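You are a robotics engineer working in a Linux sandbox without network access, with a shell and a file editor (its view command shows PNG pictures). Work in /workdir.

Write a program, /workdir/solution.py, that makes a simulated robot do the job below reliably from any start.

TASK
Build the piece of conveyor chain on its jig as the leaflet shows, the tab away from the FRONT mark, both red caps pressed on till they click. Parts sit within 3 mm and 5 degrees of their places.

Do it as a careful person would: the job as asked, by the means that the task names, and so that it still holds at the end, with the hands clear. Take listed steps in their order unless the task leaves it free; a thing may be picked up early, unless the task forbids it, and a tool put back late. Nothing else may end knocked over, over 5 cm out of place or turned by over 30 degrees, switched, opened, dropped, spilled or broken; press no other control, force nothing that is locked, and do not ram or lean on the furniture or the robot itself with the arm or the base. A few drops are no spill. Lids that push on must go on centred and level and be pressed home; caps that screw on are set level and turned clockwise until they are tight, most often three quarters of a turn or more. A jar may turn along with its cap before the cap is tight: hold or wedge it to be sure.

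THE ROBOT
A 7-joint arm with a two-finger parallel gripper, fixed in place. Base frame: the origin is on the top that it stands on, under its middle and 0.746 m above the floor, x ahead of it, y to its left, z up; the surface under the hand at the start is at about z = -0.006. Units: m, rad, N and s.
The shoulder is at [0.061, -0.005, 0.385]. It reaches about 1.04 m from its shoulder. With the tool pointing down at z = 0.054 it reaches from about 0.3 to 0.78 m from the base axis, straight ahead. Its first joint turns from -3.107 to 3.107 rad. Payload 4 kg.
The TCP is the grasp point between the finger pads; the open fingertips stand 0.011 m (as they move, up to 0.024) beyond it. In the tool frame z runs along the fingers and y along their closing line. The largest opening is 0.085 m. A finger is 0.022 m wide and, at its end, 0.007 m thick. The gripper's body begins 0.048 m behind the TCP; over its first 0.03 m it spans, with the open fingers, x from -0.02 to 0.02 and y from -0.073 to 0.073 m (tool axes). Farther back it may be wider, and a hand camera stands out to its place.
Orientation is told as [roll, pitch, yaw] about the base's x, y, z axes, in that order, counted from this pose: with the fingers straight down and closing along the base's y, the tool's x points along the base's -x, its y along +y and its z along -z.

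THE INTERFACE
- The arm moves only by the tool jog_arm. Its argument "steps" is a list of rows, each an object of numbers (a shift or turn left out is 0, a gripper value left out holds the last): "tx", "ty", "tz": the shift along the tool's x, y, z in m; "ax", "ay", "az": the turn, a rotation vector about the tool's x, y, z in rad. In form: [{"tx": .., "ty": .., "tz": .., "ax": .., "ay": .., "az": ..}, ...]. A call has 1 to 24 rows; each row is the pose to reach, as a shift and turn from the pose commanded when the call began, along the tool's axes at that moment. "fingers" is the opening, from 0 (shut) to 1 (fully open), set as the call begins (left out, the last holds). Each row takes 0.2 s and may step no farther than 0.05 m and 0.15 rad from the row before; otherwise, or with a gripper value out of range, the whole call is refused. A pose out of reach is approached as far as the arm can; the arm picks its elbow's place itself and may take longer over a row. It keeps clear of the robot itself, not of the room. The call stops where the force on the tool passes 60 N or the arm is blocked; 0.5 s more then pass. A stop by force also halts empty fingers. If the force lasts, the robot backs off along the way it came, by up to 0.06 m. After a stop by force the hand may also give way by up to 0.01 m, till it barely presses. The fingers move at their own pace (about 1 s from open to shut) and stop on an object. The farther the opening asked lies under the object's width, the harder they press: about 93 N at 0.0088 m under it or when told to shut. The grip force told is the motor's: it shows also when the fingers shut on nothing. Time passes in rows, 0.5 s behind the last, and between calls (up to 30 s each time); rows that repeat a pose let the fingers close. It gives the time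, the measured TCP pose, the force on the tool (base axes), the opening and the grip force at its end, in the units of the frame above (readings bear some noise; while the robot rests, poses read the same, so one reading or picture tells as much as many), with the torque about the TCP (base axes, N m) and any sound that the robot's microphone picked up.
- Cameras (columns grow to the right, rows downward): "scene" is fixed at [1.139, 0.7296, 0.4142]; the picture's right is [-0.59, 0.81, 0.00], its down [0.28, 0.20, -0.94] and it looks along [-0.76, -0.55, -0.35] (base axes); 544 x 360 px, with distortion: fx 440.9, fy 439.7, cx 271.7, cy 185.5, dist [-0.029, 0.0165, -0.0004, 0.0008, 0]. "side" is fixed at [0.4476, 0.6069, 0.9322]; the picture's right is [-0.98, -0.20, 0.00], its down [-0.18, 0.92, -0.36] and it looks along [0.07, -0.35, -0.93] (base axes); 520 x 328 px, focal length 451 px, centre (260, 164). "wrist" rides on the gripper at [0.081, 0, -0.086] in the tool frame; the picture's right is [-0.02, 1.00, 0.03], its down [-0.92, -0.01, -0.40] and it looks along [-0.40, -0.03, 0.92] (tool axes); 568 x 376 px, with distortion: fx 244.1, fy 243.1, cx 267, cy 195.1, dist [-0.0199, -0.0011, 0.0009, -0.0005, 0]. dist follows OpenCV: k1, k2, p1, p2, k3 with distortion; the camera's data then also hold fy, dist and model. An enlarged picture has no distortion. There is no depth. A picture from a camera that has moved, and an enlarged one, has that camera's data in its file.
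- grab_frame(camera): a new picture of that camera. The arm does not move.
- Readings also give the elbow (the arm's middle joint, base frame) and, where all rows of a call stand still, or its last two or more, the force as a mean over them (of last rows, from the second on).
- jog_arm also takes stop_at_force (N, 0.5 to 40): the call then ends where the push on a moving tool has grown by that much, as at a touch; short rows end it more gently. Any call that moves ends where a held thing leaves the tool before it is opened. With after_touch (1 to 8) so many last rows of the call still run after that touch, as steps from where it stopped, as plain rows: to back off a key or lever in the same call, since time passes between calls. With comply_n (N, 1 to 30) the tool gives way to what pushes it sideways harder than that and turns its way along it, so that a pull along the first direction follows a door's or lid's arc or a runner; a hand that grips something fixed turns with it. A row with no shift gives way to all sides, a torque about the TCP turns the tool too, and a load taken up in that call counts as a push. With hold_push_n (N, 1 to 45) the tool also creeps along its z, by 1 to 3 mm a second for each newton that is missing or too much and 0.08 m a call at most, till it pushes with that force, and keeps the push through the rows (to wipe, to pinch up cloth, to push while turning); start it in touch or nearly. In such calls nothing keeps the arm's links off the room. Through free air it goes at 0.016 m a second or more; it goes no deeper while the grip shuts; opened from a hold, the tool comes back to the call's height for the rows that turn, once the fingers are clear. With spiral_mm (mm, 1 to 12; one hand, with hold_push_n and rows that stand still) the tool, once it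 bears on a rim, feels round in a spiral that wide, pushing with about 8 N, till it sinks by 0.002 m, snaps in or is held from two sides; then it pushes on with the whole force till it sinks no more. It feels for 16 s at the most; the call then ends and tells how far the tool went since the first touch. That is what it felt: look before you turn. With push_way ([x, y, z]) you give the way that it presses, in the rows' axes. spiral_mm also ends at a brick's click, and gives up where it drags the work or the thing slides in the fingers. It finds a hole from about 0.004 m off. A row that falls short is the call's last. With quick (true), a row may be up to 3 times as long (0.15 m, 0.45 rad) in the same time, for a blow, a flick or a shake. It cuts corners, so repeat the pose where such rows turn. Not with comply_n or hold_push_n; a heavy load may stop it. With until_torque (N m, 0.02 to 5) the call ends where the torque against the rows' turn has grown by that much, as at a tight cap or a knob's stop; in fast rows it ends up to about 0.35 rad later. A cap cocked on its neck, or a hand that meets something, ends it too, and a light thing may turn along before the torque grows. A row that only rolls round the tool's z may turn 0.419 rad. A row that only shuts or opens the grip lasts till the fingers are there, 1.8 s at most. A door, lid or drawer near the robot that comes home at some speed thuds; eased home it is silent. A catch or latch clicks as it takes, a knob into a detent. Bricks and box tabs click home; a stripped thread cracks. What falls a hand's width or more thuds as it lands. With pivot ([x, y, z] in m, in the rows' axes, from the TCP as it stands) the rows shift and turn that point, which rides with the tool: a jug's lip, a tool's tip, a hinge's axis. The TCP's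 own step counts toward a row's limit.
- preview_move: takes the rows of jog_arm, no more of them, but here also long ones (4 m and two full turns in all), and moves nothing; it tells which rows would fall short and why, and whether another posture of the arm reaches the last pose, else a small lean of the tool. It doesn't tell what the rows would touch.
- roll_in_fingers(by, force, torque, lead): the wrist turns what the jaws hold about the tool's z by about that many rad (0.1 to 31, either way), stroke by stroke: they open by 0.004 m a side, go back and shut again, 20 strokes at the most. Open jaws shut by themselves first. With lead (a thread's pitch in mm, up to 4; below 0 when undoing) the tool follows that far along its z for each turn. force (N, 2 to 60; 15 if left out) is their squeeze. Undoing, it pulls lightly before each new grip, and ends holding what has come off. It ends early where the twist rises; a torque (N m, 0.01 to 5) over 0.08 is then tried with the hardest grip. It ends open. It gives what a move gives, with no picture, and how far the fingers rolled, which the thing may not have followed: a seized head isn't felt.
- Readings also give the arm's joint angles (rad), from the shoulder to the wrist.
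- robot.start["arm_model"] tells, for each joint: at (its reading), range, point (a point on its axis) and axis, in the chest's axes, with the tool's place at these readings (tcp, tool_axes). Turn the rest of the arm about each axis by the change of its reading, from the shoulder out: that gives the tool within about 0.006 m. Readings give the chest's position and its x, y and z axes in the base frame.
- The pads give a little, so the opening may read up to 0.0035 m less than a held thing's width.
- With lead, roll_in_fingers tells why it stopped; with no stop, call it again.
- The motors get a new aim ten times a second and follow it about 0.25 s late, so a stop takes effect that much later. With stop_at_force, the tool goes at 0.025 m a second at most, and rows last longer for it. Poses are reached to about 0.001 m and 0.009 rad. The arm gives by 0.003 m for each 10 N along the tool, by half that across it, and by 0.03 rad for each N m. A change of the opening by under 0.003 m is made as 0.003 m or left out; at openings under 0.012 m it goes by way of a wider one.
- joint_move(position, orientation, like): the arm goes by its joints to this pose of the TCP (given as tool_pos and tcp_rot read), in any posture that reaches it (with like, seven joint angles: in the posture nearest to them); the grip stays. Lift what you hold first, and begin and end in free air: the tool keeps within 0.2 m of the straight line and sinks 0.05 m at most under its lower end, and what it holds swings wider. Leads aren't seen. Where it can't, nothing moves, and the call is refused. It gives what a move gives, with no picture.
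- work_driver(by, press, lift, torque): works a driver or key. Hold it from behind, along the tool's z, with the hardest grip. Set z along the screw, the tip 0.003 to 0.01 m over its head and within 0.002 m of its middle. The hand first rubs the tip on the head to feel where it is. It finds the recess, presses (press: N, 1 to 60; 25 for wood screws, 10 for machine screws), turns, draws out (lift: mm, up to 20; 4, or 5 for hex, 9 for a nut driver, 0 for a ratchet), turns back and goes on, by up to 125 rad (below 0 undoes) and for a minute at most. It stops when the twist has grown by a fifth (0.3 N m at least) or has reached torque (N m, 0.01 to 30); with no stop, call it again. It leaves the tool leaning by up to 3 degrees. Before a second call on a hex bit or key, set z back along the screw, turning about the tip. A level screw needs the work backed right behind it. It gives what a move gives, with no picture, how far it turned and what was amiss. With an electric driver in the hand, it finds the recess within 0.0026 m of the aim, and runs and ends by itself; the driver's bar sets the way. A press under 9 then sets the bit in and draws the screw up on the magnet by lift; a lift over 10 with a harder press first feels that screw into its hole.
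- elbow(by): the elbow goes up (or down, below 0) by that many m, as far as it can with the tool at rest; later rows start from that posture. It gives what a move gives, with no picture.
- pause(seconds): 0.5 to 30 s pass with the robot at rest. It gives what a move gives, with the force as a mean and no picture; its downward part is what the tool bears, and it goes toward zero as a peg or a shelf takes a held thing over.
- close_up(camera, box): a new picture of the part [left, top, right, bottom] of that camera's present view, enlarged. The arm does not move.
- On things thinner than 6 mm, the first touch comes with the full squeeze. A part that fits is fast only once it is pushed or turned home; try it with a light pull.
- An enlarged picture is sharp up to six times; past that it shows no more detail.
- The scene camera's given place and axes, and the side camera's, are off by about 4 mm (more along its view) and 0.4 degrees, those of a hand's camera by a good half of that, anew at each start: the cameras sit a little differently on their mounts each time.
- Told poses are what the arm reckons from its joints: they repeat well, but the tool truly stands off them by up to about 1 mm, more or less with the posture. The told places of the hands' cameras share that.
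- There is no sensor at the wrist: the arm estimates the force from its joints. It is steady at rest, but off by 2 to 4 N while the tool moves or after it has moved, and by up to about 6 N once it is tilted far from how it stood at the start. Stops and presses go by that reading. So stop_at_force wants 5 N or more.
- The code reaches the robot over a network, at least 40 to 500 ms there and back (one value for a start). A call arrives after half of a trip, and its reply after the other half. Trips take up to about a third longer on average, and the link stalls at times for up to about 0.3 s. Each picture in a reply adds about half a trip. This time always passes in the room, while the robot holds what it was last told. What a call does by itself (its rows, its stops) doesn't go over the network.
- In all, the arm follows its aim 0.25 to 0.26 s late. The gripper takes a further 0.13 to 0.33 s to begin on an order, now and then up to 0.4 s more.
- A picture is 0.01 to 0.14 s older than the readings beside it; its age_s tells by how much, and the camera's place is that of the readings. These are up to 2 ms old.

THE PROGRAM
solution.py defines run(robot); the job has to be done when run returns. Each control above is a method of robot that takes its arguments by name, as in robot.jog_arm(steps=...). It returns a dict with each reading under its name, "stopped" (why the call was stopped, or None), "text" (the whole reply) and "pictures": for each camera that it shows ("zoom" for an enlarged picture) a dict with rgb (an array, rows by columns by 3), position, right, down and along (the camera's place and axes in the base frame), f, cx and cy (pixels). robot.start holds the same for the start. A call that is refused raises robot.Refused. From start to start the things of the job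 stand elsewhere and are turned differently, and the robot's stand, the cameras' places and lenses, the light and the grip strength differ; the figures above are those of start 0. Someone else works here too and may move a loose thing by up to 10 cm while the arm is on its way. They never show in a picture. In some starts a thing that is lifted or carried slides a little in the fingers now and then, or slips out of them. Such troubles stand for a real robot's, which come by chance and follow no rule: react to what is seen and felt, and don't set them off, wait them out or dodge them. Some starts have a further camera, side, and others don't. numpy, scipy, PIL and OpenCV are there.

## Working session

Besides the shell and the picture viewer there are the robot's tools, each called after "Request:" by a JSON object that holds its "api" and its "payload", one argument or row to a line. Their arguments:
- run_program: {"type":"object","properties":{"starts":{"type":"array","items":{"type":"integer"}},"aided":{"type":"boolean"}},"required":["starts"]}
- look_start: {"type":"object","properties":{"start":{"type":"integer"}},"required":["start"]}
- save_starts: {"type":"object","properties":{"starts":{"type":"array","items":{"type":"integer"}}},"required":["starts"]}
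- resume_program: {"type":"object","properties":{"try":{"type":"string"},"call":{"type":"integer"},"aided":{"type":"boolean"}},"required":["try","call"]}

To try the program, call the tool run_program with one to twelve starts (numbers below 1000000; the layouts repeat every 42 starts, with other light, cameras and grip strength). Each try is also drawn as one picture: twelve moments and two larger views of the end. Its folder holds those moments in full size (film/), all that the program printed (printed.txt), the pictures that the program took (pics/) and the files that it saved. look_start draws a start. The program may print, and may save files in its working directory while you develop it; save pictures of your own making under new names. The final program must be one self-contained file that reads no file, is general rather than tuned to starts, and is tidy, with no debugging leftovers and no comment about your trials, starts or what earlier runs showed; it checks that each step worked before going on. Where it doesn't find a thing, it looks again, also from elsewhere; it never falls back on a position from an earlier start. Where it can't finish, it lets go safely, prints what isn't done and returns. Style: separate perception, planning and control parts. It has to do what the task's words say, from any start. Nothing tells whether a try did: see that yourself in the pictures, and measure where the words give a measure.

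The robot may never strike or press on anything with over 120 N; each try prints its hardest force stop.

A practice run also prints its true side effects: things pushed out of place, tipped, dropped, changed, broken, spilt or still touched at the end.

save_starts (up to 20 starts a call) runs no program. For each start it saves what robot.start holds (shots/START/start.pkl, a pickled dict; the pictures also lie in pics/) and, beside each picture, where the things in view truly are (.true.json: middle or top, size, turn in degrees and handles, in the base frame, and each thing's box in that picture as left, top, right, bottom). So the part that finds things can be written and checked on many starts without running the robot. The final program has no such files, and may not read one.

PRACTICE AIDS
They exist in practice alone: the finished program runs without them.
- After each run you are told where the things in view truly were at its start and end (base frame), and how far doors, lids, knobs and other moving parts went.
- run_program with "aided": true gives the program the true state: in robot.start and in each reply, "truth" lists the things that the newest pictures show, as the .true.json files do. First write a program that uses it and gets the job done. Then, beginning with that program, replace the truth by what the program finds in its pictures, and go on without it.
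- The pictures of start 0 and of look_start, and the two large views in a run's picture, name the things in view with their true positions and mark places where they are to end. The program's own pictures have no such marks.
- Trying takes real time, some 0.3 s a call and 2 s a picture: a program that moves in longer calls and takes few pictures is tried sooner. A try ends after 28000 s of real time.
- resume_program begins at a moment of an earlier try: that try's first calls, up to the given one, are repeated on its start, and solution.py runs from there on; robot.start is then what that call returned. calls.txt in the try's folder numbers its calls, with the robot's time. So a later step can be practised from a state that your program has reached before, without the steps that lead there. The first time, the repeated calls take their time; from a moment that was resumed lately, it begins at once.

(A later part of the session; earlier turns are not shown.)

```bash
cd /workdir; cat src/10_geom.py src/20_shapes.py src/25_kinds.py
```

```text
"""Builds a piece of conveyor chain on its jig.

The file has four parts: geometry and shapes, perception, planning, control.
Lengths are in metres, except in the shapes, which are drawn in millimetres.
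Poses are 4 x 4 matrices in the base frame unless their name says otherwise.
"""
from dataclasses import dataclass, field, replace
from functools import cached_property, lru_cache
from itertools import product

import cv2
import numpy as np
from scipy import ndimage
from scipy.optimize import least_squares
from scipy.spatial.transform import Rotation

# =============================================================================
# Geometry
# =============================================================================

MM = 0.001
DEG = np.pi / 180
TOOL_DOWN = np.diag([-1.0, 1.0, -1.0])
inv = np.linalg.inv
norm = np.linalg.norm


def make_pose(position=(0, 0, 0), axes=None):
    pose = np.eye(4)
    pose[:3, 3] = position
    if axes is not None:
        pose[:3, :3] = axes
    return pose


def turn(x=0.0, y=0.0, z=0.0):
    """The rotation matrix of a rotation vector."""
    return cv2.Rodrigues(np.array([x, y, z], float))[0]


def turn_vector(axes):
    return Rotation.from_matrix(axes).as_rotvec()


def level_pose(position, yaw=0.0):
    return make_pose(position, turn(z=yaw))


def shifted(pose, x=0.0, y=0.0, z=0.0):
    """The pose moved along the axes of the frame that it is given in."""
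    return make_pose((x, y, z)) @ pose


def transform(pose, points):
    return np.asarray(points, float) @ pose[:3, :3].T + pose[:3, 3]


def wrap(angle):
    return (angle + np.pi) % (2 * np.pi) - np.pi


def unit(vectors):
    return vectors / np.maximum(norm(vectors, axis=-1, keepdims=True), 1e-12)


def yaw_of(pose):
    return np.arctan2(pose[1, 0], pose[0, 0])


def tilt_of(pose):
    """The angle between the pose's z and the vertical."""
    return np.arccos(np.clip(pose[2, 2], -1, 1))


def turn_between(start, end):
    """The rotation vector of the shortest turn from one direction to another."""
    axis = np.cross(start, end)
    return unit(axis) * np.arctan2(norm(axis), np.dot(start, end))


def angle_between(pose, other):
    return norm(turn_vector(pose[:3, :3].T @ other[:3, :3]))


def grid(*axes):
    return np.stack(np.meshgrid(*axes, indexing="ij"), -1).reshape(-1, len(axes))


@dataclass
class Prism:
    """An upright prism on a rounded rectangle: a box, a link plate or a cylinder.

    The rectangle has the half sides a and b and is grown by r all round. `taper`
    takes that much off r at the top, and `sink` is the radius of a countersink in
    each end. `rims` names the edges that show in a picture: "b" the bottom rim,
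    "t" the top rim, "s" the upright outlines.
    """
    z0: float
    z1: float
    r: float = 0.0
    a: float = 0.0
    b: float = 0.0
    x: float = 0.0
    y: float = 0.0
    taper: float = 0.0
    sink: float = 0.0
    rims: str = "bts"
    colour: str = ""

    def distance(self, points):
        dx = np.abs(points[..., 0] - self.x) - self.a
        dy = np.abs(points[..., 1] - self.y) - self.b
        z = points[..., 2]
        side = np.hypot(np.maximum(dx, 0), np.maximum(dy, 0)) + np.minimum(np.maximum(dx, dy), 0) - self.r
        if self.taper:
            side = side + self.taper * np.clip((z - self.z0) / (self.z1 - self.z0), 0, 1)
        end = np.maximum(self.z0 - z, z - self.z1)
        if self.sink:
            end = end + 1.3 * (np.hypot(dx, dy) < self.sink)
        return np.hypot(np.maximum(side, 0), np.maximum(end, 0)) + np.minimum(np.maximum(side, end), 0)

    def rim(self, top):
        """Points on the top or bottom rim, and the rim's direction at each."""
        r, z = (self.r - self.taper, self.z1) if top else (self.r, self.z0)
        points, tangents = [], []
        corners = np.array([(1, 1), (-1, 1), (-1, -1), (1, -1), (1, 1)]) * (self.a, self.b)
        for k in range(4):
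            angles = (k + _fractions(np.pi / 2 * r)) * np.pi / 2
            outward = np.c_[np.cos(angles), np.sin(angles)]
            points.append(corners[k] + r * outward)
            tangents.append(outward[:, ::-1] * (-1, 1))
            side = corners[k + 1] - corners[k]
            steps = _fractions(norm(side))[:, None]
            points.append(corners[k] + r * unit(side)[::-1] * (1, -1) + steps * side)
            tangents.append(np.tile(unit(side), (len(steps), 1)))
        points, tangents = np.vstack(points) + (self.x, self.y), np.vstack(tangents)
        return np.c_[points, np.full(len(points), z)], np.c_[tangents, np.zeros(len(points))]

    def outline(self, eye):
        """Points on the upright outlines as seen from the eye, and their direction."""
        if self.r == 0:
            feet = grid((-self.a, self.a), (-self.b, self.b))
        else:
            dx, dy = eye[0] - self.x, eye[1] - self.y
            spread = np.arccos(min(self.r / max(np.hypot(dx, dy), 1e-6), 1))
            angles = np.arctan2(dy, dx) + np.array([-spread, spread])
            feet = self.r * np.c_[np.cos(angles), np.sin(angles)]
        heights = self.z0 + (self.z1 - self.z0) * _fractions(self.z1 - self.z0)
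        points = np.array([(self.x + x, self.y + y, z) for x, y in feet for z in heights])
        return points, np.tile((0.0, 0.0, 1.0), (len(points), 1))

    def skin(self):
        """Points on the faces that are wide enough to show their colour."""
        points, tangents = self.rim(True)
        found = [np.zeros((0, 3))]
        if self.r - self.taper > 5:
            found.append(points[::2] + 3 * np.cross((0, 0, 1), tangents[::2]))
            found.append(found[-1] - (0, 0, self.z1 - self.z0))
        if self.z1 - self.z0 > 10:
            found += [points[::2] - (0, 0, share * (self.z1 - self.z0)) for share in (0.25, 0.75)]
        return np.vstack(found)

    def hides(self, points, eye, margin):
        """Which of the points lie behind the prism (grown by the margin), seen from the eye?"""
        middle = np.array([self.x, self.y, (self.z0 + self.z1) / 2])
        half = np.array([self.a + self.r, self.b + self.r, (self.z1 - self.z0) / 2]) + margin
        rays = eye - points + 1e-9
        low, high = (middle - half - points) / rays, (middle + half - points) / rays
        enter = np.maximum(np.minimum(low, high).max(1), 0)
        leave = np.minimum(np.maximum(low, high).min(1), 1)
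        hidden = leave > enter
        steps = np.linspace(enter[hidden], leave[hidden], 12, axis=1)[:, 1:-1, None]
        hidden[hidden] = (self.distance(points[hidden, None] + steps * rays[hidden, None]) < margin).any(1)
        return hidden


def _fractions(length):
    """Where to sample an edge of this length: long edges are sampled more thinly."""
    count = int(np.ceil(2.2 * np.sqrt(max(length, 0))))
    return (np.arange(count) + 0.5) / max(count, 1)


@dataclass
class Shape:
    """Solid prisms, with `marks` (holes and prints) that only add edges."""
    solids: list
    marks: list = field(default_factory=list)

    def distance(self, points):
        return np.min([solid.distance(points) for solid in self.solids], axis=0)

    def hides(self, points, eye, margin=-0.05):
        return np.any([solid.hides(points, eye, margin) for solid in self.solids], axis=0)

    @cached_property
    def rims(self):
        found = [prism.rim(rim == "t") for prism in self.solids + self.marks for rim in prism.rims if rim != "s"]
        return np.vstack([f[0] for f in found]), np.vstack([f[1] for f in found])

    @cached_property
    def corners(self):
        """Points on every rim of every solid: their hull is the shape's."""
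        return np.vstack([solid.rim(top)[0] for solid in self.solids for top in (False, True)])

    @cached_property
    def skin(self):
        found = [(solid.skin(), solid.colour) for solid in self.solids if solid.colour]
        return np.vstack([f[0] for f in found]), np.concatenate([[f[1]] * len(f[0]) for f in found])

    def visible_edges(self, eye):
        """Points on the edges that face the eye, and the edges' directions."""
        found = [self.rims] + [solid.outline(eye) for solid in self.solids if "s" in solid.rims]
        points, tangents = np.vstack([f[0] for f in found]), np.vstack([f[1] for f in found])
        seen = ~self.hides(points, eye)
        return points[seen], tangents[seen]


@dataclass
class Body:
    """A shape at a pose. `scale` is its true size against the drawn one."""
    shape: Shape
    pose: np.ndarray
    scale: float = 1.0

    @property
    def position(self):
        return self.pose[:3, 3]

    @property
    def corners(self):
        return self.to_world(self.shape.corners)

    def at(self, pose):
        return Body(self.shape, pose, self.scale)

    def to_world(self, points):
        return transform(self.pose, np.asarray(points, float) * self.scale * MM)

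    def to_drawing(self, points):
        return (points - self.position) @ self.pose[:3, :3] / (self.scale * MM)

    def distance(self, points):
        return self.shape.distance(self.to_drawing(points)) * self.scale * MM

    def hides(self, points, eye, margin):
        return self.shape.hides(self.to_drawing(points), self.to_drawing(eye), margin)


# =============================================================================
# Shapes (millimetres, for a pitch of 50)
# =============================================================================


def pair(x, *args, **kwargs):
    return [Prism(*args, x=side * x, **kwargs) for side in (-1, 1)]


def rings(xs, heights, r, y=0.0):
    return [Prism(z, z, r, x=x, y=y, rims="t") for x in xs for z in heights]


def link_plate(r, colour):
    return Prism(0, 4, r, a=25, rims="bt", colour=colour)


PIN_LINK = Shape([link_plate(13, "yellow"), *pair(25, -3.8, 0, 6.8, rims=""),
                  *pair(25, 4, 45.1, 4.95, rims="bs"), *pair(25, 45.1, 48.1, 4.95, taper=1.45, rims="t")])
BUSH_LINK = Shape([link_plate(15, "black"), *pair(25, 4, 28.5, 7.97, sink=6.4, colour="yellow"),
                   *pair(25, 28.5, 29.2, 7.97, taper=0.7, sink=6.4, rims="")],
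                  rings((-25, 25), (0, 28), 5.2))
ROLLER = Shape([Prism(0, 20.3, 16.47, sink=9.5),
                Prism(20.3, 20.8, 16.47, taper=0.5, sink=9.5, rims="t", colour="steel")],
               rings((0,), (1.3, 19.5), 8.2))
INNER_PLATE = Shape([link_plate(15, "black")], rings((-25, 25), (0, 4), 8.25))
TAB_PLATE = Shape([link_plate(13, "yellow"), Prism(0, 23.55, a=13.9, b=1.95, y=20.05),
                   Prism(0, 4.2, a=13.9, b=4, y=16, rims="")],
                  rings((-25, 25), (0, 4), 5.15))
CAP = Shape([Prism(0, 14.3, 8.52, colour="red"), Prism(14.3, 16.85, 8.52, taper=2.5, rims="t", colour="red")])

# The jig's origin is on the bench under its middle; the FRONT label is on its -y side.
JIG_LABEL = Prism(12, 12, a=25.1, b=6.6, y=-29, rims="t")
JIG = Shape([Prism(0, 11.7, a=124.6, b=39.8, rims="t", colour="blue"), Prism(11.7, 25.8, a=42, b=10.5),
             *pair(75, 11.7, 30, 10.8), *pair(75, 30, 49.1, 4.85, rims="bs"),
             *pair(75, 49.1, 52.1, 4.85, taper=1.4, rims="t"),
             *pair(112, 11.7, 17, 5.5, y=27, rims=""), *pair(112, 11.7, 17, 5.5, y=-27, rims="")],
            [JIG_LABEL, *rings((-25, 25), (25.8,), 7.25),
             *rings((-112, 112), (13,), 7.7, y=27.1), *rings((-112, 112), (13,), 7.7, y=-27.1)])

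REST_BOARD, REST_TOP = 7.4, 16.0
REST = Shape([Prism(0, REST_BOARD, a=49.5, b=93, colour="wood"), *pair(10.9, REST_BOARD, REST_TOP, a=3.8, b=86)])

# The robot's own pedestal, plate, column and pole.
STAND = Body(Shape([Prism(-20, 68, 105), Prism(68, 102, a=107, b=174, x=15, y=43),
                    Prism(102, 450, 50, x=60), Prism(102, 600, 30, x=-60, y=165)]), np.eye(4))

FULL_OPENING = 0.085


def fingertip_depth(opening):
    """How far the fingertips stand beyond the TCP: they swing out as they close."""
    return np.sqrt(0.057 ** 2 - (opening / 2 - 0.005) ** 2) - 0.0324


def hand_shape(opening):
    """Fingers, linkage and palm in the tool frame."""
    inner, tip = opening / 2 / MM, fingertip_depth(opening) / MM
    solids = [Prism(-150, -48, r=20, b=22)]
    for side in (-1, 1):
        solids += [Prism(tip - 38, tip, a=11, b=3.75, y=side * (inner + 3.75)),
                   Prism(tip - 38, tip - 12, a=7, b=3, y=side * (inner + 10.5)),
                   Prism(-95, tip - 38, a=19, b=15, y=side * (inner + 17))]
    return Shape(solids)



@lru_cache(maxsize=None)
def hand_envelope(opening, margin, closed=None):
    """The room that hand, camera and wrist take, with a margin to the sides, and as the fingers close."""
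    solids = hand_shape(opening).solids + [Prism(-112, -72, a=18, b=14, x=83), Prism(-150, -85, 38),
                                           Prism(-195, -112, a=28, b=46, x=62),
                                           *[Prism(z - 70, z, 50) for z in (-150, -220, -290)]]
    grown = [replace(solid, r=solid.r + margin / MM) for solid in solids]
    return Shape(grown + (hand_shape(closed).solids[1:] if closed else []))

@dataclass
class Grip:
    """A way to pinch a part: the pads close across the line from `start` to `end` (mm).

    `closing` is the closing direction in the part's frame, or None where any direction
    across the line will do. `rank` is what the planner counts against this grip.
    """
    start: tuple
    end: tuple
    width: float
    closing: tuple = None
    rank: float = 0.0


@dataclass(eq=False)
class Kind:
    """A sort of part. It looks the same after a turn by `period` about its z (0: any turn).

    `lies` are the rolls about its x, in degrees, at which it can rest on a flat top.
    """
    name: str
    shape: Shape
    colour: str
    period: float
    lies: tuple
    grips: list
    two_sided: bool = False


ALONG, ACROSS = (1, 0, 0), (0, 1, 0)
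PIN_LINKS = Kind("pin link", PIN_LINK, "yellow", np.pi, (0, 31.5, 100.1, 180),
                 [Grip((0, 0, 22), (0, 0, 44), 59.9, ALONG),
                  *[Grip((x, 0, 22), (x, 0, 44), 9.9, rank=0.6) for x in (-25, 25)],
                  Grip((-11, 0, 2), (11, 0, 2), 26, ACROSS, rank=0.3)])
BUSH_LINKS = Kind("bush link", BUSH_LINK, "black", np.pi, (0, 106, 180),
                  [Grip((0, 0, 11), (0, 0, 28), 66, ALONG),
                   *[Grip((x, 0, 11), (x, 0, 28), 16, rank=0.6) for x in (-25, 25)],
                   Grip((-11, 0, 2), (11, 0, 2), 30, ACROSS, rank=0.8)])
ROLLERS = Kind("roller", ROLLER, "steel", 0, (0, 90), [Grip((0, 0, 7), (0, 0, 20), 33)], two_sided=True)
INNER_PLATES = Kind("inner plate", INNER_PLATE, "black", np.pi, (0,),
                    [Grip((x - 11, 0, 2), (x + 11, 0, 2), 30, ACROSS, rank=abs(x) / 25) for x in (0, -7, 7, -14, 14)],
                    two_sided=True)
TAB_PLATES = Kind("tab plate", TAB_PLATE, "yellow", 2 * np.pi, (0, -90, 147.8),
                  [Grip((0, 20.05, 10), (0, 20.05, 23), 3.9, ACROSS),
                   Grip((0, 20.05, 10), (0, 20.05, 23), 27.8, ALONG, rank=0.4),
                   *[Grip((x - 2, 0, 2), (x + 2, 0, 2), 26, ACROSS, rank=2.0) for x in (-25, 25)]])
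CAPS = Kind("cap", CAP, "red", 0, (0, 90, 180), [Grip((0, 0, 6.5), (0, 0, 14), 17)])
KINDS = (PIN_LINKS, BUSH_LINKS, ROLLERS, INNER_PLATES, TAB_PLATES, CAPS)


@dataclass(eq=False)
class Seat:
    """A part's place in the jig's drawing. Its underside first meets what it goes on at `entry`."""
    kind: Kind
    x: float
    z: float
    entry: float


# The leaflet's steps 2 to 7.
SEATS = [Seat(PIN_LINKS, 0, 25.8, 29.6),
         *[Seat(BUSH_LINKS, x, 29.9, 73.9) for x in (-50, 50)],
         *[Seat(ROLLERS, x, 33.9, 59.1) for x in (-75, -25, 25, 75)],
         *[Seat(INNER_PLATES, x, 54.8, 59.1) for x in (-50, 50)],
         Seat(TAB_PLATES, 0, 59.1, 73.9),
         *[Seat(CAPS, x, 63.1, 73.9) for x in (-25, 25)]]
```

```bash
cd /workdir; cat src/30_view.py src/35_calib.py; cat dev/show.py dev/trace.py
```

```text
# =============================================================================
# Perception: pictures and edge fitting
# =============================================================================


def camera_pose(picture):
    axes = np.c_[picture["right"], picture["down"], picture["along"]]
    return make_pose(picture["position"], Rotation.from_matrix(axes).as_matrix())


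class View:
    """A picture with its camera. `hand` is the gripper as it stood then."""

    def __init__(self, picture, pose=None, hand=None):
        self.rgb = picture["rgb"]
        self.pose = camera_pose(picture) if pose is None else pose
        self.hand = hand
        self.focal = np.array([picture["f"], picture.get("fy", picture["f"])])
        self.centre = np.array([picture["cx"], picture["cy"]]) - 0.5
        self.size = np.array(self.rgb.shape[1::-1])
        self.reductions = {}

    @property
    def eye(self):
        return self.pose[:3, 3]

    @cached_property
    def tones(self):
        """Smoothed log intensities, in which light and colour cast are mere offsets."""
        return cv2.GaussianBlur(np.log(self.rgb.astype(np.float32) + 20), (0, 0), 0.9)

    @cached_property
    def gradients(self):
        return cv2.Sobel(self.tones, -1, 1, 0) / 8, cv2.Sobel(self.tones, -1, 0, 1) / 8

    def reduced(self, factor):
        """The same view with pixels about that many times as wide."""
        factor = int(round(factor))
        if factor <= 1:
            return self
        if factor not in self.reductions:
            width, height = self.size // factor
            rgb = cv2.resize(self.rgb[:height * factor, :width * factor], (width, height), interpolation=cv2.INTER_AREA)
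            (f, fy), (cx, cy) = self.focal / factor, (self.centre + 0.5) / factor
            self.reductions[factor] = View(dict(rgb=rgb, f=f, fy=fy, cx=cx, cy=cy), self.pose, self.hand)
        return self.reductions[factor]

    def project(self, points, pose=None):
        pose = self.pose if pose is None else pose
        local = (points - pose[:3, 3]) @ pose[:3, :3]
        return local[..., :2] / np.maximum(local[..., 2:], 1e-3) * self.focal + self.centre

    def on_plane(self, pixels, height):
        """Where the pixels' rays meet a level plane."""
        flat = (np.atleast_2d(pixels) - self.centre) / self.focal
        rays = np.c_[flat, np.ones(len(flat))] @ self.pose[:3, :3].T
        return self.eye + rays * (height - self.eye[2]) / np.minimum(rays[:, 2:], -1e-3)

    def pixel_size(self, point):
        """The width of a pixel at the point's distance."""
        return max((point - self.eye) @ self.pose[:3, 2], 0.02) / self.focal[0]

    def sees(self, points, covers=()):
        """Which points are in the frame and behind neither the hand nor one of the covers?"""
        pixels = self.project(points)
        seen = np.all((pixels > 3) & (pixels < self.size - 4), axis=1)
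        for body, margin in [(self.hand, 0.8)] * (self.hand is not None) + [(cover, 0.1) for cover in covers]:
            seen[seen] = ~body.hides(points[seen], self.eye, margin)
        return seen

    def edge_normals(self, points, tangents):
        pixels = self.project(points)
        along = unit(self.project(points + 1e-4 * tangents) - pixels)
        return pixels, along[:, ::-1] * (1, -1)

    def contrast(self, pixels, normals):
        """The change of colour across each edge point (rows) at each of its trial places (columns)."""
        across_x, across_y = (sample(image, pixels) for image in self.gradients)
        normals = normals.astype(np.float32)
        return across_x * normals[:, 0, None, None] + across_y * normals[:, 1, None, None]


def sample(image, pixels):
    return cv2.remap(image, pixels.astype(np.float32), None, cv2.INTER_LINEAR)


@dataclass
class Sighting:
    """Edge points of a drawing, and where one picture shows them."""
    view: View
    points: np.ndarray
    pixels: np.ndarray
    normals: np.ndarray

    def errors(self, body, camera=None):
        return ((self.view.project(body.to_world(self.points), camera) - self.pixels) * self.normals).sum(1)


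EDGE_FAINT, EDGE_STRONG = 0.025, 0.12


def expected_edges(view, body, covers=()):
    """The body's edge points (in its drawing) that the view should show, with their directions."""
    points, tangents = body.shape.visible_edges(body.to_drawing(view.eye))
    seen = view.sees(body.to_world(points), covers)
    return points[seen], tangents[seen]


def match_edges(view, body, edges, reach):
    """Looks across each expected edge, as far as the reach, for the picture's own edge."""
    points, tangents = edges
    pixels, normals = view.edge_normals(body.to_world(points), tangents @ body.pose[:3, :3].T)
    if not len(points):
        return Sighting(view, points, pixels, normals)
    span = max(2, int(np.ceil(reach / view.pixel_size(body.position))))
    steps = np.arange(-span - 1, span + 2)
    line = pixels[:, None] + normals[:, None] * steps[None, :, None]
    beside = 1.5 * normals[:, None, ::-1] * (1, -1)
    strength = norm(sum(view.contrast(line + k * beside, normals) for k in (-1, 0, 1)), axis=2) / 3
    before, here, after = strength[:, :-2], strength[:, 1:-1], strength[:, 2:]
    merit = np.sqrt(np.minimum(here, EDGE_STRONG)) * np.exp(-(steps[1:-1] / span) ** 2)
    merit[(here <= before) | (here < after) | (here < EDGE_FAINT)] = 0
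    best = np.arange(len(points)), merit.argmax(1)
    bend = np.minimum(before[best] - 2 * here[best] + after[best], -1e-9)
    offset = steps[1:-1][best[1]] + 0.5 * (before[best] - after[best]) / bend
    found = merit[best] > 0
    return Sighting(view, points[found], (pixels + normals * offset[:, None])[found], normals[found])


def softened(errors, width):
    """Residuals whose squares give a Cauchy loss."""
    return np.sign(errors) * width * np.sqrt(np.log1p((errors / width) ** 2))


def freedom(x=0.0, y=0.0, z=0.0, roll=0.0, pitch=0.0, yaw=0.0, scale=0.0):
    """How far a fit may stray from its guess: millimetres, degrees and percent."""
    return np.array([x * MM, y * MM, z * MM, roll * DEG, pitch * DEG, yaw * DEG, scale / 100])


def varied(body, change, frame):
    """The body shifted and turned along the frame's axes, about its origin, and rescaled."""
    motion = frame @ make_pose(change[:3], turn(*change[3:6])) @ inv(frame)
    return Body(body.shape, motion @ body.pose, body.scale * (1 + change[6]))


def fit_edges(views, guess, spread, reaches, covers=(), frame=None):
    """Moves the guess till its edges lie on the pictures'. The reaches (mm) narrow step by step."""
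    frame = make_pose(guess.position) if frame is None else frame
    basis = np.diag(spread)[:, spread > 0]
    state, body = np.zeros(basis.shape[1]), guess
    for reach in reaches:
        sightings = [match_edges(view, body, expected_edges(view, body, covers), reach * MM) for view in views]
        widths = [max(0.7, 0.3 * reach * MM / view.pixel_size(body.position)) for view in views]

        def residuals(trial):
            moved = varied(guess, basis @ trial, frame)
            return np.concatenate([3 * trial] + [softened(s.errors(moved), w) / w for s, w in zip(sightings, widths)])

        state = least_squares(residuals, state, method="lm", max_nfev=6 * (len(state) + 1)).x
        body = varied(guess, basis @ state, frame)
    return body


def edge_support(view, body, covers=()):
    """The share of the expected edges that the picture shows just there."""
    edges = expected_edges(view, body, covers)
    tolerance = max(1.0, 0.25 * MM / view.pixel_size(body.position))
    errors = match_edges(view, body, edges, 0.4 * MM).errors(body)
    return np.sum(np.abs(errors) < tolerance) / max(len(edges[0]), 25)


def plan_view(view, centre, half, cell):
    """The picture laid flat on the level plane through the centre: points, tones and what is seen."""
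    steps = np.arange(-half, half, cell)
    points = grid(steps, steps, [0.0]) + centre
    shape = len(steps), len(steps)
    tones = sample(view.tones, view.project(points).reshape(*shape, 2))
    return points.reshape(*shape, 3), tones, view.sees(points).reshape(shape)


def greenness(tones):
    return tones[..., 1] - (tones[..., 0] + tones[..., 2]) / 2


def bench_mask(tones, seen):
    """The green top, as the greener of the two main populations of a plan view."""
    green = greenness(tones)
    level = np.percentile(green[seen], 88)
    return seen & (green > level - np.clip((level - np.percentile(green[seen], 10)) / 2, 0.04, 0.12))


def guess_work_centre(view):
    """The middle of the small things that stand on the green top within reach, or None."""
    points, tones, seen = plan_view(view, (0.0, 0.0, 0.0), 1.0, 0.004)
    distance = norm(points, axis=2)
    top = ndimage.binary_opening(bench_mask(tones, seen & (distance > 0.25) & (distance < 1.0)))
    labels, count = ndimage.label(ndimage.binary_fill_holes(top) & ~top)
    sizes = np.bincount(labels.ravel())
    spots = [points[labels == k].mean(0) for k in range(1, count + 1) if 40 < sizes[k] < 2500]
    return np.median(spots, axis=0) if spots else None


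def find_jig(view, centre):
    """The jig in a wide picture: a blue-grey bar amid green that the drawing fits. Or None."""
    cell = 0.005
    points, tones, seen = plan_view(view, (*centre[:2], 0.007), 0.55, cell)
    if seen.sum() < 2000:
        return None
    top = bench_mask(tones, seen)
    blueness = tones[..., 2] - tones[..., 1]
    blue = seen & ~top & (blueness > np.median(blueness[top]) + 0.1)
    offsets = grid(*[np.arange(-34, 35) * cell / MM] * 2, [5.0])
    candidates = []
    for yaw in np.arange(0, np.pi, 5 * DEG):
        gap = Prism(-999, 999, a=125, b=40).distance(offsets @ turn(z=yaw)).reshape(69, 69)
        inside, around = gap < 0, (gap > 0) & (gap < 30)
        score = (cv2.filter2D(blue.astype(np.float32), -1, inside / inside.sum())
                 * cv2.filter2D(top.astype(np.float32), -1, around / around.sum()))
        where = np.unravel_index(score.argmax(), score.shape)
        candidates.append((score[where], yaw, points[where] - (0, 0, 0.012)))
    fits = []
    for _, yaw, position in sorted(candidates, key=lambda c: -c[0])[:3]:
        guess = facing_label(view, Body(JIG, level_pose(position, yaw), 1.02))
        fits.append(fit_edges([view], guess, freedom(20, 20, yaw=8, scale=6), (10, 8, 6, 4, 3, 2)))
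    best = max(fits, key=lambda jig: edge_support(view, jig))
    return best if edge_support(view, best) > 0.5 and max(c[0] for c in candidates) > 0.3 else None


def facing_label(view, jig):
    """The jig, turned end for end if the bright FRONT label is on its other side."""
    patch = grid(np.linspace(-22, 22, 12), np.linspace(-5, 5, 5) + JIG_LABEL.y, [JIG_LABEL.z1])
    ways = [jig, jig.at(jig.pose @ level_pose((0, 0, 0), np.pi))]
    return max(ways, key=lambda way: sample(view.tones, view.project(way.to_world(patch))[None])[..., 0].mean())


def slide_search(view, body, radius, step, covers=()):
    """Level shifts of the body within the radius, and how much edge the picture has under each."""
    points, tangents = expected_edges(view, body, covers)
    steps = np.arange(-round(radius / step), round(radius / step) + 1) * step
    shifts = grid(steps, steps, [0.0])
    if len(points) < 12:
        return shifts, np.zeros(len(shifts))
    thin = slice(None, None, 1 + len(points) // 120)
    world = body.to_world(points[thin])
    _, normals = view.edge_normals(world, tangents[thin] @ body.pose[:3, :3].T)
    coarse = view.reduced(step / view.pixel_size(body.position) / 1.5)
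    strength = norm(coarse.contrast(coarse.project(world[:, None] + shifts), normals), axis=2)
    return shifts, np.sqrt(np.minimum(strength / EDGE_STRONG, 1)).mean(0)


def calibrate(views, mount, jig):
    """Fits the camera's mount and the jig's pose and size to pictures taken from several sides.

    The mount's height along the tool stays as told, because upright views can't show it.
    Returns the mount, the jig and the edge support of the worst picture.
    """
    sightings = []
    for view in views:
        shifts, scores = slide_search(view, jig, 0.014, 0.002)
        alone = fit_edges([view], jig.at(shifted(jig.pose, *shifts[scores.argmax()])),
                          freedom(10, 10, 10, yaw=4, scale=2), (5, 4, 3, 2, 1))
        sightings.append(match_edges(view, alone, expected_edges(view, alone), MM))
    mount_spread, jig_spread = freedom(3, 3, 0, 0.3, 0.3, 0.3)[:6], freedom(30, 30, 30, yaw=10, scale=10)
    arm_spread = 0.25 * MM

    def unpack(state):
        change = state[:6] * mount_spread
        fitted = mount @ make_pose(change[:3] @ mount[:3, :3], turn(*change[3:]))
        cameras = [shifted(view.hand.pose @ fitted, *slack * arm_spread)
                   for view, slack in zip(views, state[13:].reshape(-1, 3))]
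        return fitted, varied(jig, state[6:13] * jig_spread, make_pose(jig.position)), cameras

    def residuals(state):
        _, body, cameras = unpack(state)
        return np.concatenate([2 * state] + [softened(s.errors(body, c), 0.7) / 0.7 for s, c in zip(sightings, cameras)])

    solution = np.zeros(13 + 3 * len(views))
    for _ in range(3):
        solution = least_squares(residuals, solution, method="lm").x
        found_mount, found_jig, poses = unpack(solution)
        for view, pose in zip(views, poses):
            view.pose = pose
        sightings = [match_edges(view, found_jig, expected_edges(view, found_jig), MM) for view in views]
    return found_mount, found_jig, min(edge_support(view, found_jig) for view in views)

import sys,pickle,cv2,glob
from mont import mont
d=sorted(glob.glob('/workdir/runs/*'+sys.argv[1]))[-1]
L,I=pickle.load(open(d+'/log.pkl','rb'));ks=[]
for a in sys.argv[2:]:
    ks+=list(range(int(a.split('-')[0]),min(int(a.split('-')[-1])+1,len(I))))
ims=[cv2.imdecode(I[k],1) for k in ks]
if len(ims)>6 and any(i.shape[1]==300 for i in ims): mont([cv2.resize(i,(300,300*i.shape[0]//i.shape[1]),interpolation=cv2.INTER_AREA) for i in ims],'/workdir/pics/a.png',6 if len(ims)>12 else 4,.85 if len(ims)>12 else 1)
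else: mont(ims,'/workdir/pics/a.png',3 if len(ims)!=4 else 2)


# ---------------- dev tracing ----------------
import pickle as _pk, time as _tm, traceback as _tb
_LOG=[];_IMS=[];_T=[];_ST={}
def _say(*a):
    _T.append(' '.join(str(x) for x in a))
def _crop(v,b,covers=(),size=300,label=''):
    e=expected_edges(v,b,covers);m=match_edges(v,b,e,.4*MM);ok=np.abs(m.errors(b))<max(1,.25*MM/v.pixel_size(b.position))
    u=v.project(b.corners);u=np.clip(u,0,v.size);c=(u.min(0)+u.max(0))/2;h=max(np.ptp(u,axis=0).max()*.6,10);k=size/2/h
    im=cv2.warpAffine(v.rgb[:,:,::-1],np.array([[k,0,size/2-k*c[0]],[0,k,size/2-k*c[1]]]),(size,size),flags=cv2.INTER_CUBIC)
    for P,col in ((e[0],(0,0,255)),(m.points[ok],(255,255,0))):
        for p in v.project(b.to_world(P)): cv2.circle(im,tuple(int(a) for a in np.round(((p-c)*k+size/2)*8)),7,col,-1,cv2.LINE_AA,3)
    cv2.putText(im,'%d %s'%(len(_IMS),label),(2,12),0,.42,(255,255,255),1);_IMS.append(cv2.imencode('.jpg',im)[1]);return '#%d'%(len(_IMS)-1)
def _d(a,b,fr=None):
    R=np.eye(3) if fr is None else fr[:3,:3]
    return '%s %s'%(((middle_of(b)-middle_of(a))@R/MM).round(1).tolist(),(turn_vector(b.pose[:3,:3]@a.pose[:3,:3].T)@R/DEG).round(1).tolist())
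def _keep(what,v,scene,**k):
    _LOG.append(dict(what=what,n=len(_IMS),png=cv2.imencode('.png',v.rgb)[1],f=v.focal[0],c=v.centre+.5,pose=v.pose,tool=v.hand.pose,opening=v.opening,jig=scene.jig.pose,scale=scene.jig.scale,floor=scene.floor,
      built=[SEATS.index(s) for s in scene.built],white=scene.palette.white,warm=scene.palette.bench_warmth,rest=scene.rest and scene.rest.pose,leaf=scene.leaflet and (scene.leaflet.pose,scene.leaflet.shape.solids[0].a),
      loose=[(KINDS.index(p.kind),p.body.pose,p.merit) for p in scene.loose],**k))
def _wrap(cls,name):
    def deco(f):
        old=getattr(cls,name);setattr(cls,name,lambda self,*a,**k:f(old,self,*a,**k))
    return deco
@_wrap(Arm,'look')
def _(old,self,*a,**k):
    v=old(self,*a,**k);v.opening=self.opening;return v
@_wrap(Arm,'jog')
def _(old,self,poses,**k):
    ok=old(self,poses,**k);r=self.reading;_ST['calls']=_ST.get('calls',0)+1;_ST['t']=r['t']
    snd=[x for x in r['text'].split('\n') if 'sound' in x or 'heard' in x or 'click' in x or 'thud' in x]
    if not ok or snd or _ST.get('v') or norm(self.force)>12:
        _say('    jog t=%.0f'%r['t'],{a:b for a,b in k.items() if a!='push_way'},'lag',((self.pose-poses[-1])[:3,3]/MM).round(1).tolist(),'F',self.force.round().tolist(),'open %.1f'%(self.opening/MM),(r['stopped'] or '')[:70],snd or '',r['text'][:160] if 'short' in r['text'] else '')
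    return ok
@_wrap(Scene,'update')
def _(old,self,v,c,hx,hy,fallen=None):
    _keep('update',v,self,args=(c,hx,hy,fallen and KINDS.index(fallen)));t=_tm.time();old(self,v,c,hx,hy,fallen)
    im=v.rgb[:,:,::-1].copy()
    for b in [p.body for p in self.loose]+[self.rest]*(self.rest is not None):
        for u in v.project(b.to_world(expected_edges(v,b)[0][::3])): cv2.circle(im,tuple(int(a) for a in np.round(u*8)),6,(255,255,0),-1,cv2.LINE_AA,3)
    cv2.putText(im,'%d'%len(_IMS),(2,22),0,.8,(255,255,255),2);_IMS.append(cv2.imencode('.jpg',im)[1])
    _say('  update #%d %.0fs'%(len(_IMS)-1,_tm.time()-t),fallen.name if fallen else '',' '.join('%s%.2f'%(p.kind.name[0],p.merit)+('t%d'%(tilt_of(p.body.pose)/DEG))*int(tilt_of(p.body.pose)>.01) for p in sorted(self.loose,key=lambda p:KINDS.index(p.kind))))
@_wrap(Scene,'refit_part')
def _(old,self,v,part,e):
    _keep('part',v,self,kind=KINDS.index(part.kind),guess=part.body.pose);r=old(self,v,part,e);_say('  pregrasp',_crop(v,r.body,label='pre'),'%.2f'%r.merit,_d(part.body,r.body));return r
@_wrap(Scene,'refit_jig')
def _(old,self,v,h=()):
    _keep('jig',v,self,hiding=[([k.shape for k in KINDS].index(b.shape),b.pose) for b in h]);a=self.jig;old(self,v,h);c=self.assembly()[1:]+list(h);_say('  jig',_crop(v,self.jig,c,label='jig'),'%.2f'%edge_support(v,self.jig,c),_d(_ST.setdefault('jig',a),self.jig))
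@_wrap(Scene,'fit_held')
def _(old,self,v,kind,g,*a,**k):
    _keep('held',v,self,kind=KINDS.index(kind),guess=g.pose);r=old(self,v,kind,g,*a,**k);_say('  held',_crop(v,r.body,label='held'),*a,*k.values(),'%.2f'%r.merit,_d(g,r.body,v.hand.pose));return r
@_wrap(Scene,'fit_seated')
def _(old,self,v,seat):
    _keep('seated',v,self,seat=SEATS.index(seat));r=old(self,v,seat);_say('  seated',_crop(v,r.body,self.assembly(seat),label='seated'),'%.2f'%r.merit,_d(self.seated(seat),r.body,self.jig.pose));return r
@_wrap(Builder,'pick')
def _(old,self,part,g):
    _say('  grasp at',g.tool[:3,3].round(3).tolist(),'lean %.0f twist %.1f w %.1f open %.0f'%(lean_of(g.tool)/DEG,self.arm.reach.twist(g.tool),g.width/MM,g.opening/MM),'held',(g.held[:3,3]/MM).round(1).tolist(),'' if g.square else 'SKEW');r=old(self,part,g);_say('  opening %.1f'%(self.arm.opening/MM));return r
@_wrap(Builder,'insert')
def _(old,self,*a):
    try: old(self,*a);_say('  in',((self.arm.pose-a[1])[:3,3]/MM).round(1).tolist())
    finally: _ST['v']=0
@_wrap(Builder,'lay_down')
def _(old,self):
    _say('  LAY DOWN');print('lay down',self.hold.kind.name);return old(self)
@_wrap(Builder,'recover')
def _(old,self):
    _say('  RECOVER',_tb.format_exc().strip().split('\n')[-1]);return old(self)
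@_wrap(Builder,'install')
def _(old,self,seat):
    _say('== %s %d  t=%.0f real %.0f'%(seat.kind.name,seat.x,self.arm.reading['t'],_tm.time()-_ST['t0']))
    if SEATS.index(seat)>=_LIMIT: raise Missing('limit')
    return old(self,seat)
_LIMIT=99
_cal=calibrate
def calibrate(views,mount,jig):
    P=[v.hand.pose for v in views];r=_cal(views,mount,jig);_say('cal scale %.3f sup %.2f slack'%(r[1].scale,r[2]),[((v.pose-p@r[0])[:3,3]/MM).round(1).tolist() for v,p in zip(views,P)]);return r
_run=run
def run(robot):
    _ST.clear();_ST['t0']=_tm.time();_LOG.clear();_IMS.clear();_T.clear()
    try: _run(robot)
    except Exception: print(_tb.format_exc()[-900:])
    finally:
        _pk.dump((_LOG,_IMS),open('log.pkl','wb'));open('trace.txt','w').write('\n'.join(_T)+'\n');print('real %.0f s'%(_tm.time()-_ST['t0']))
```

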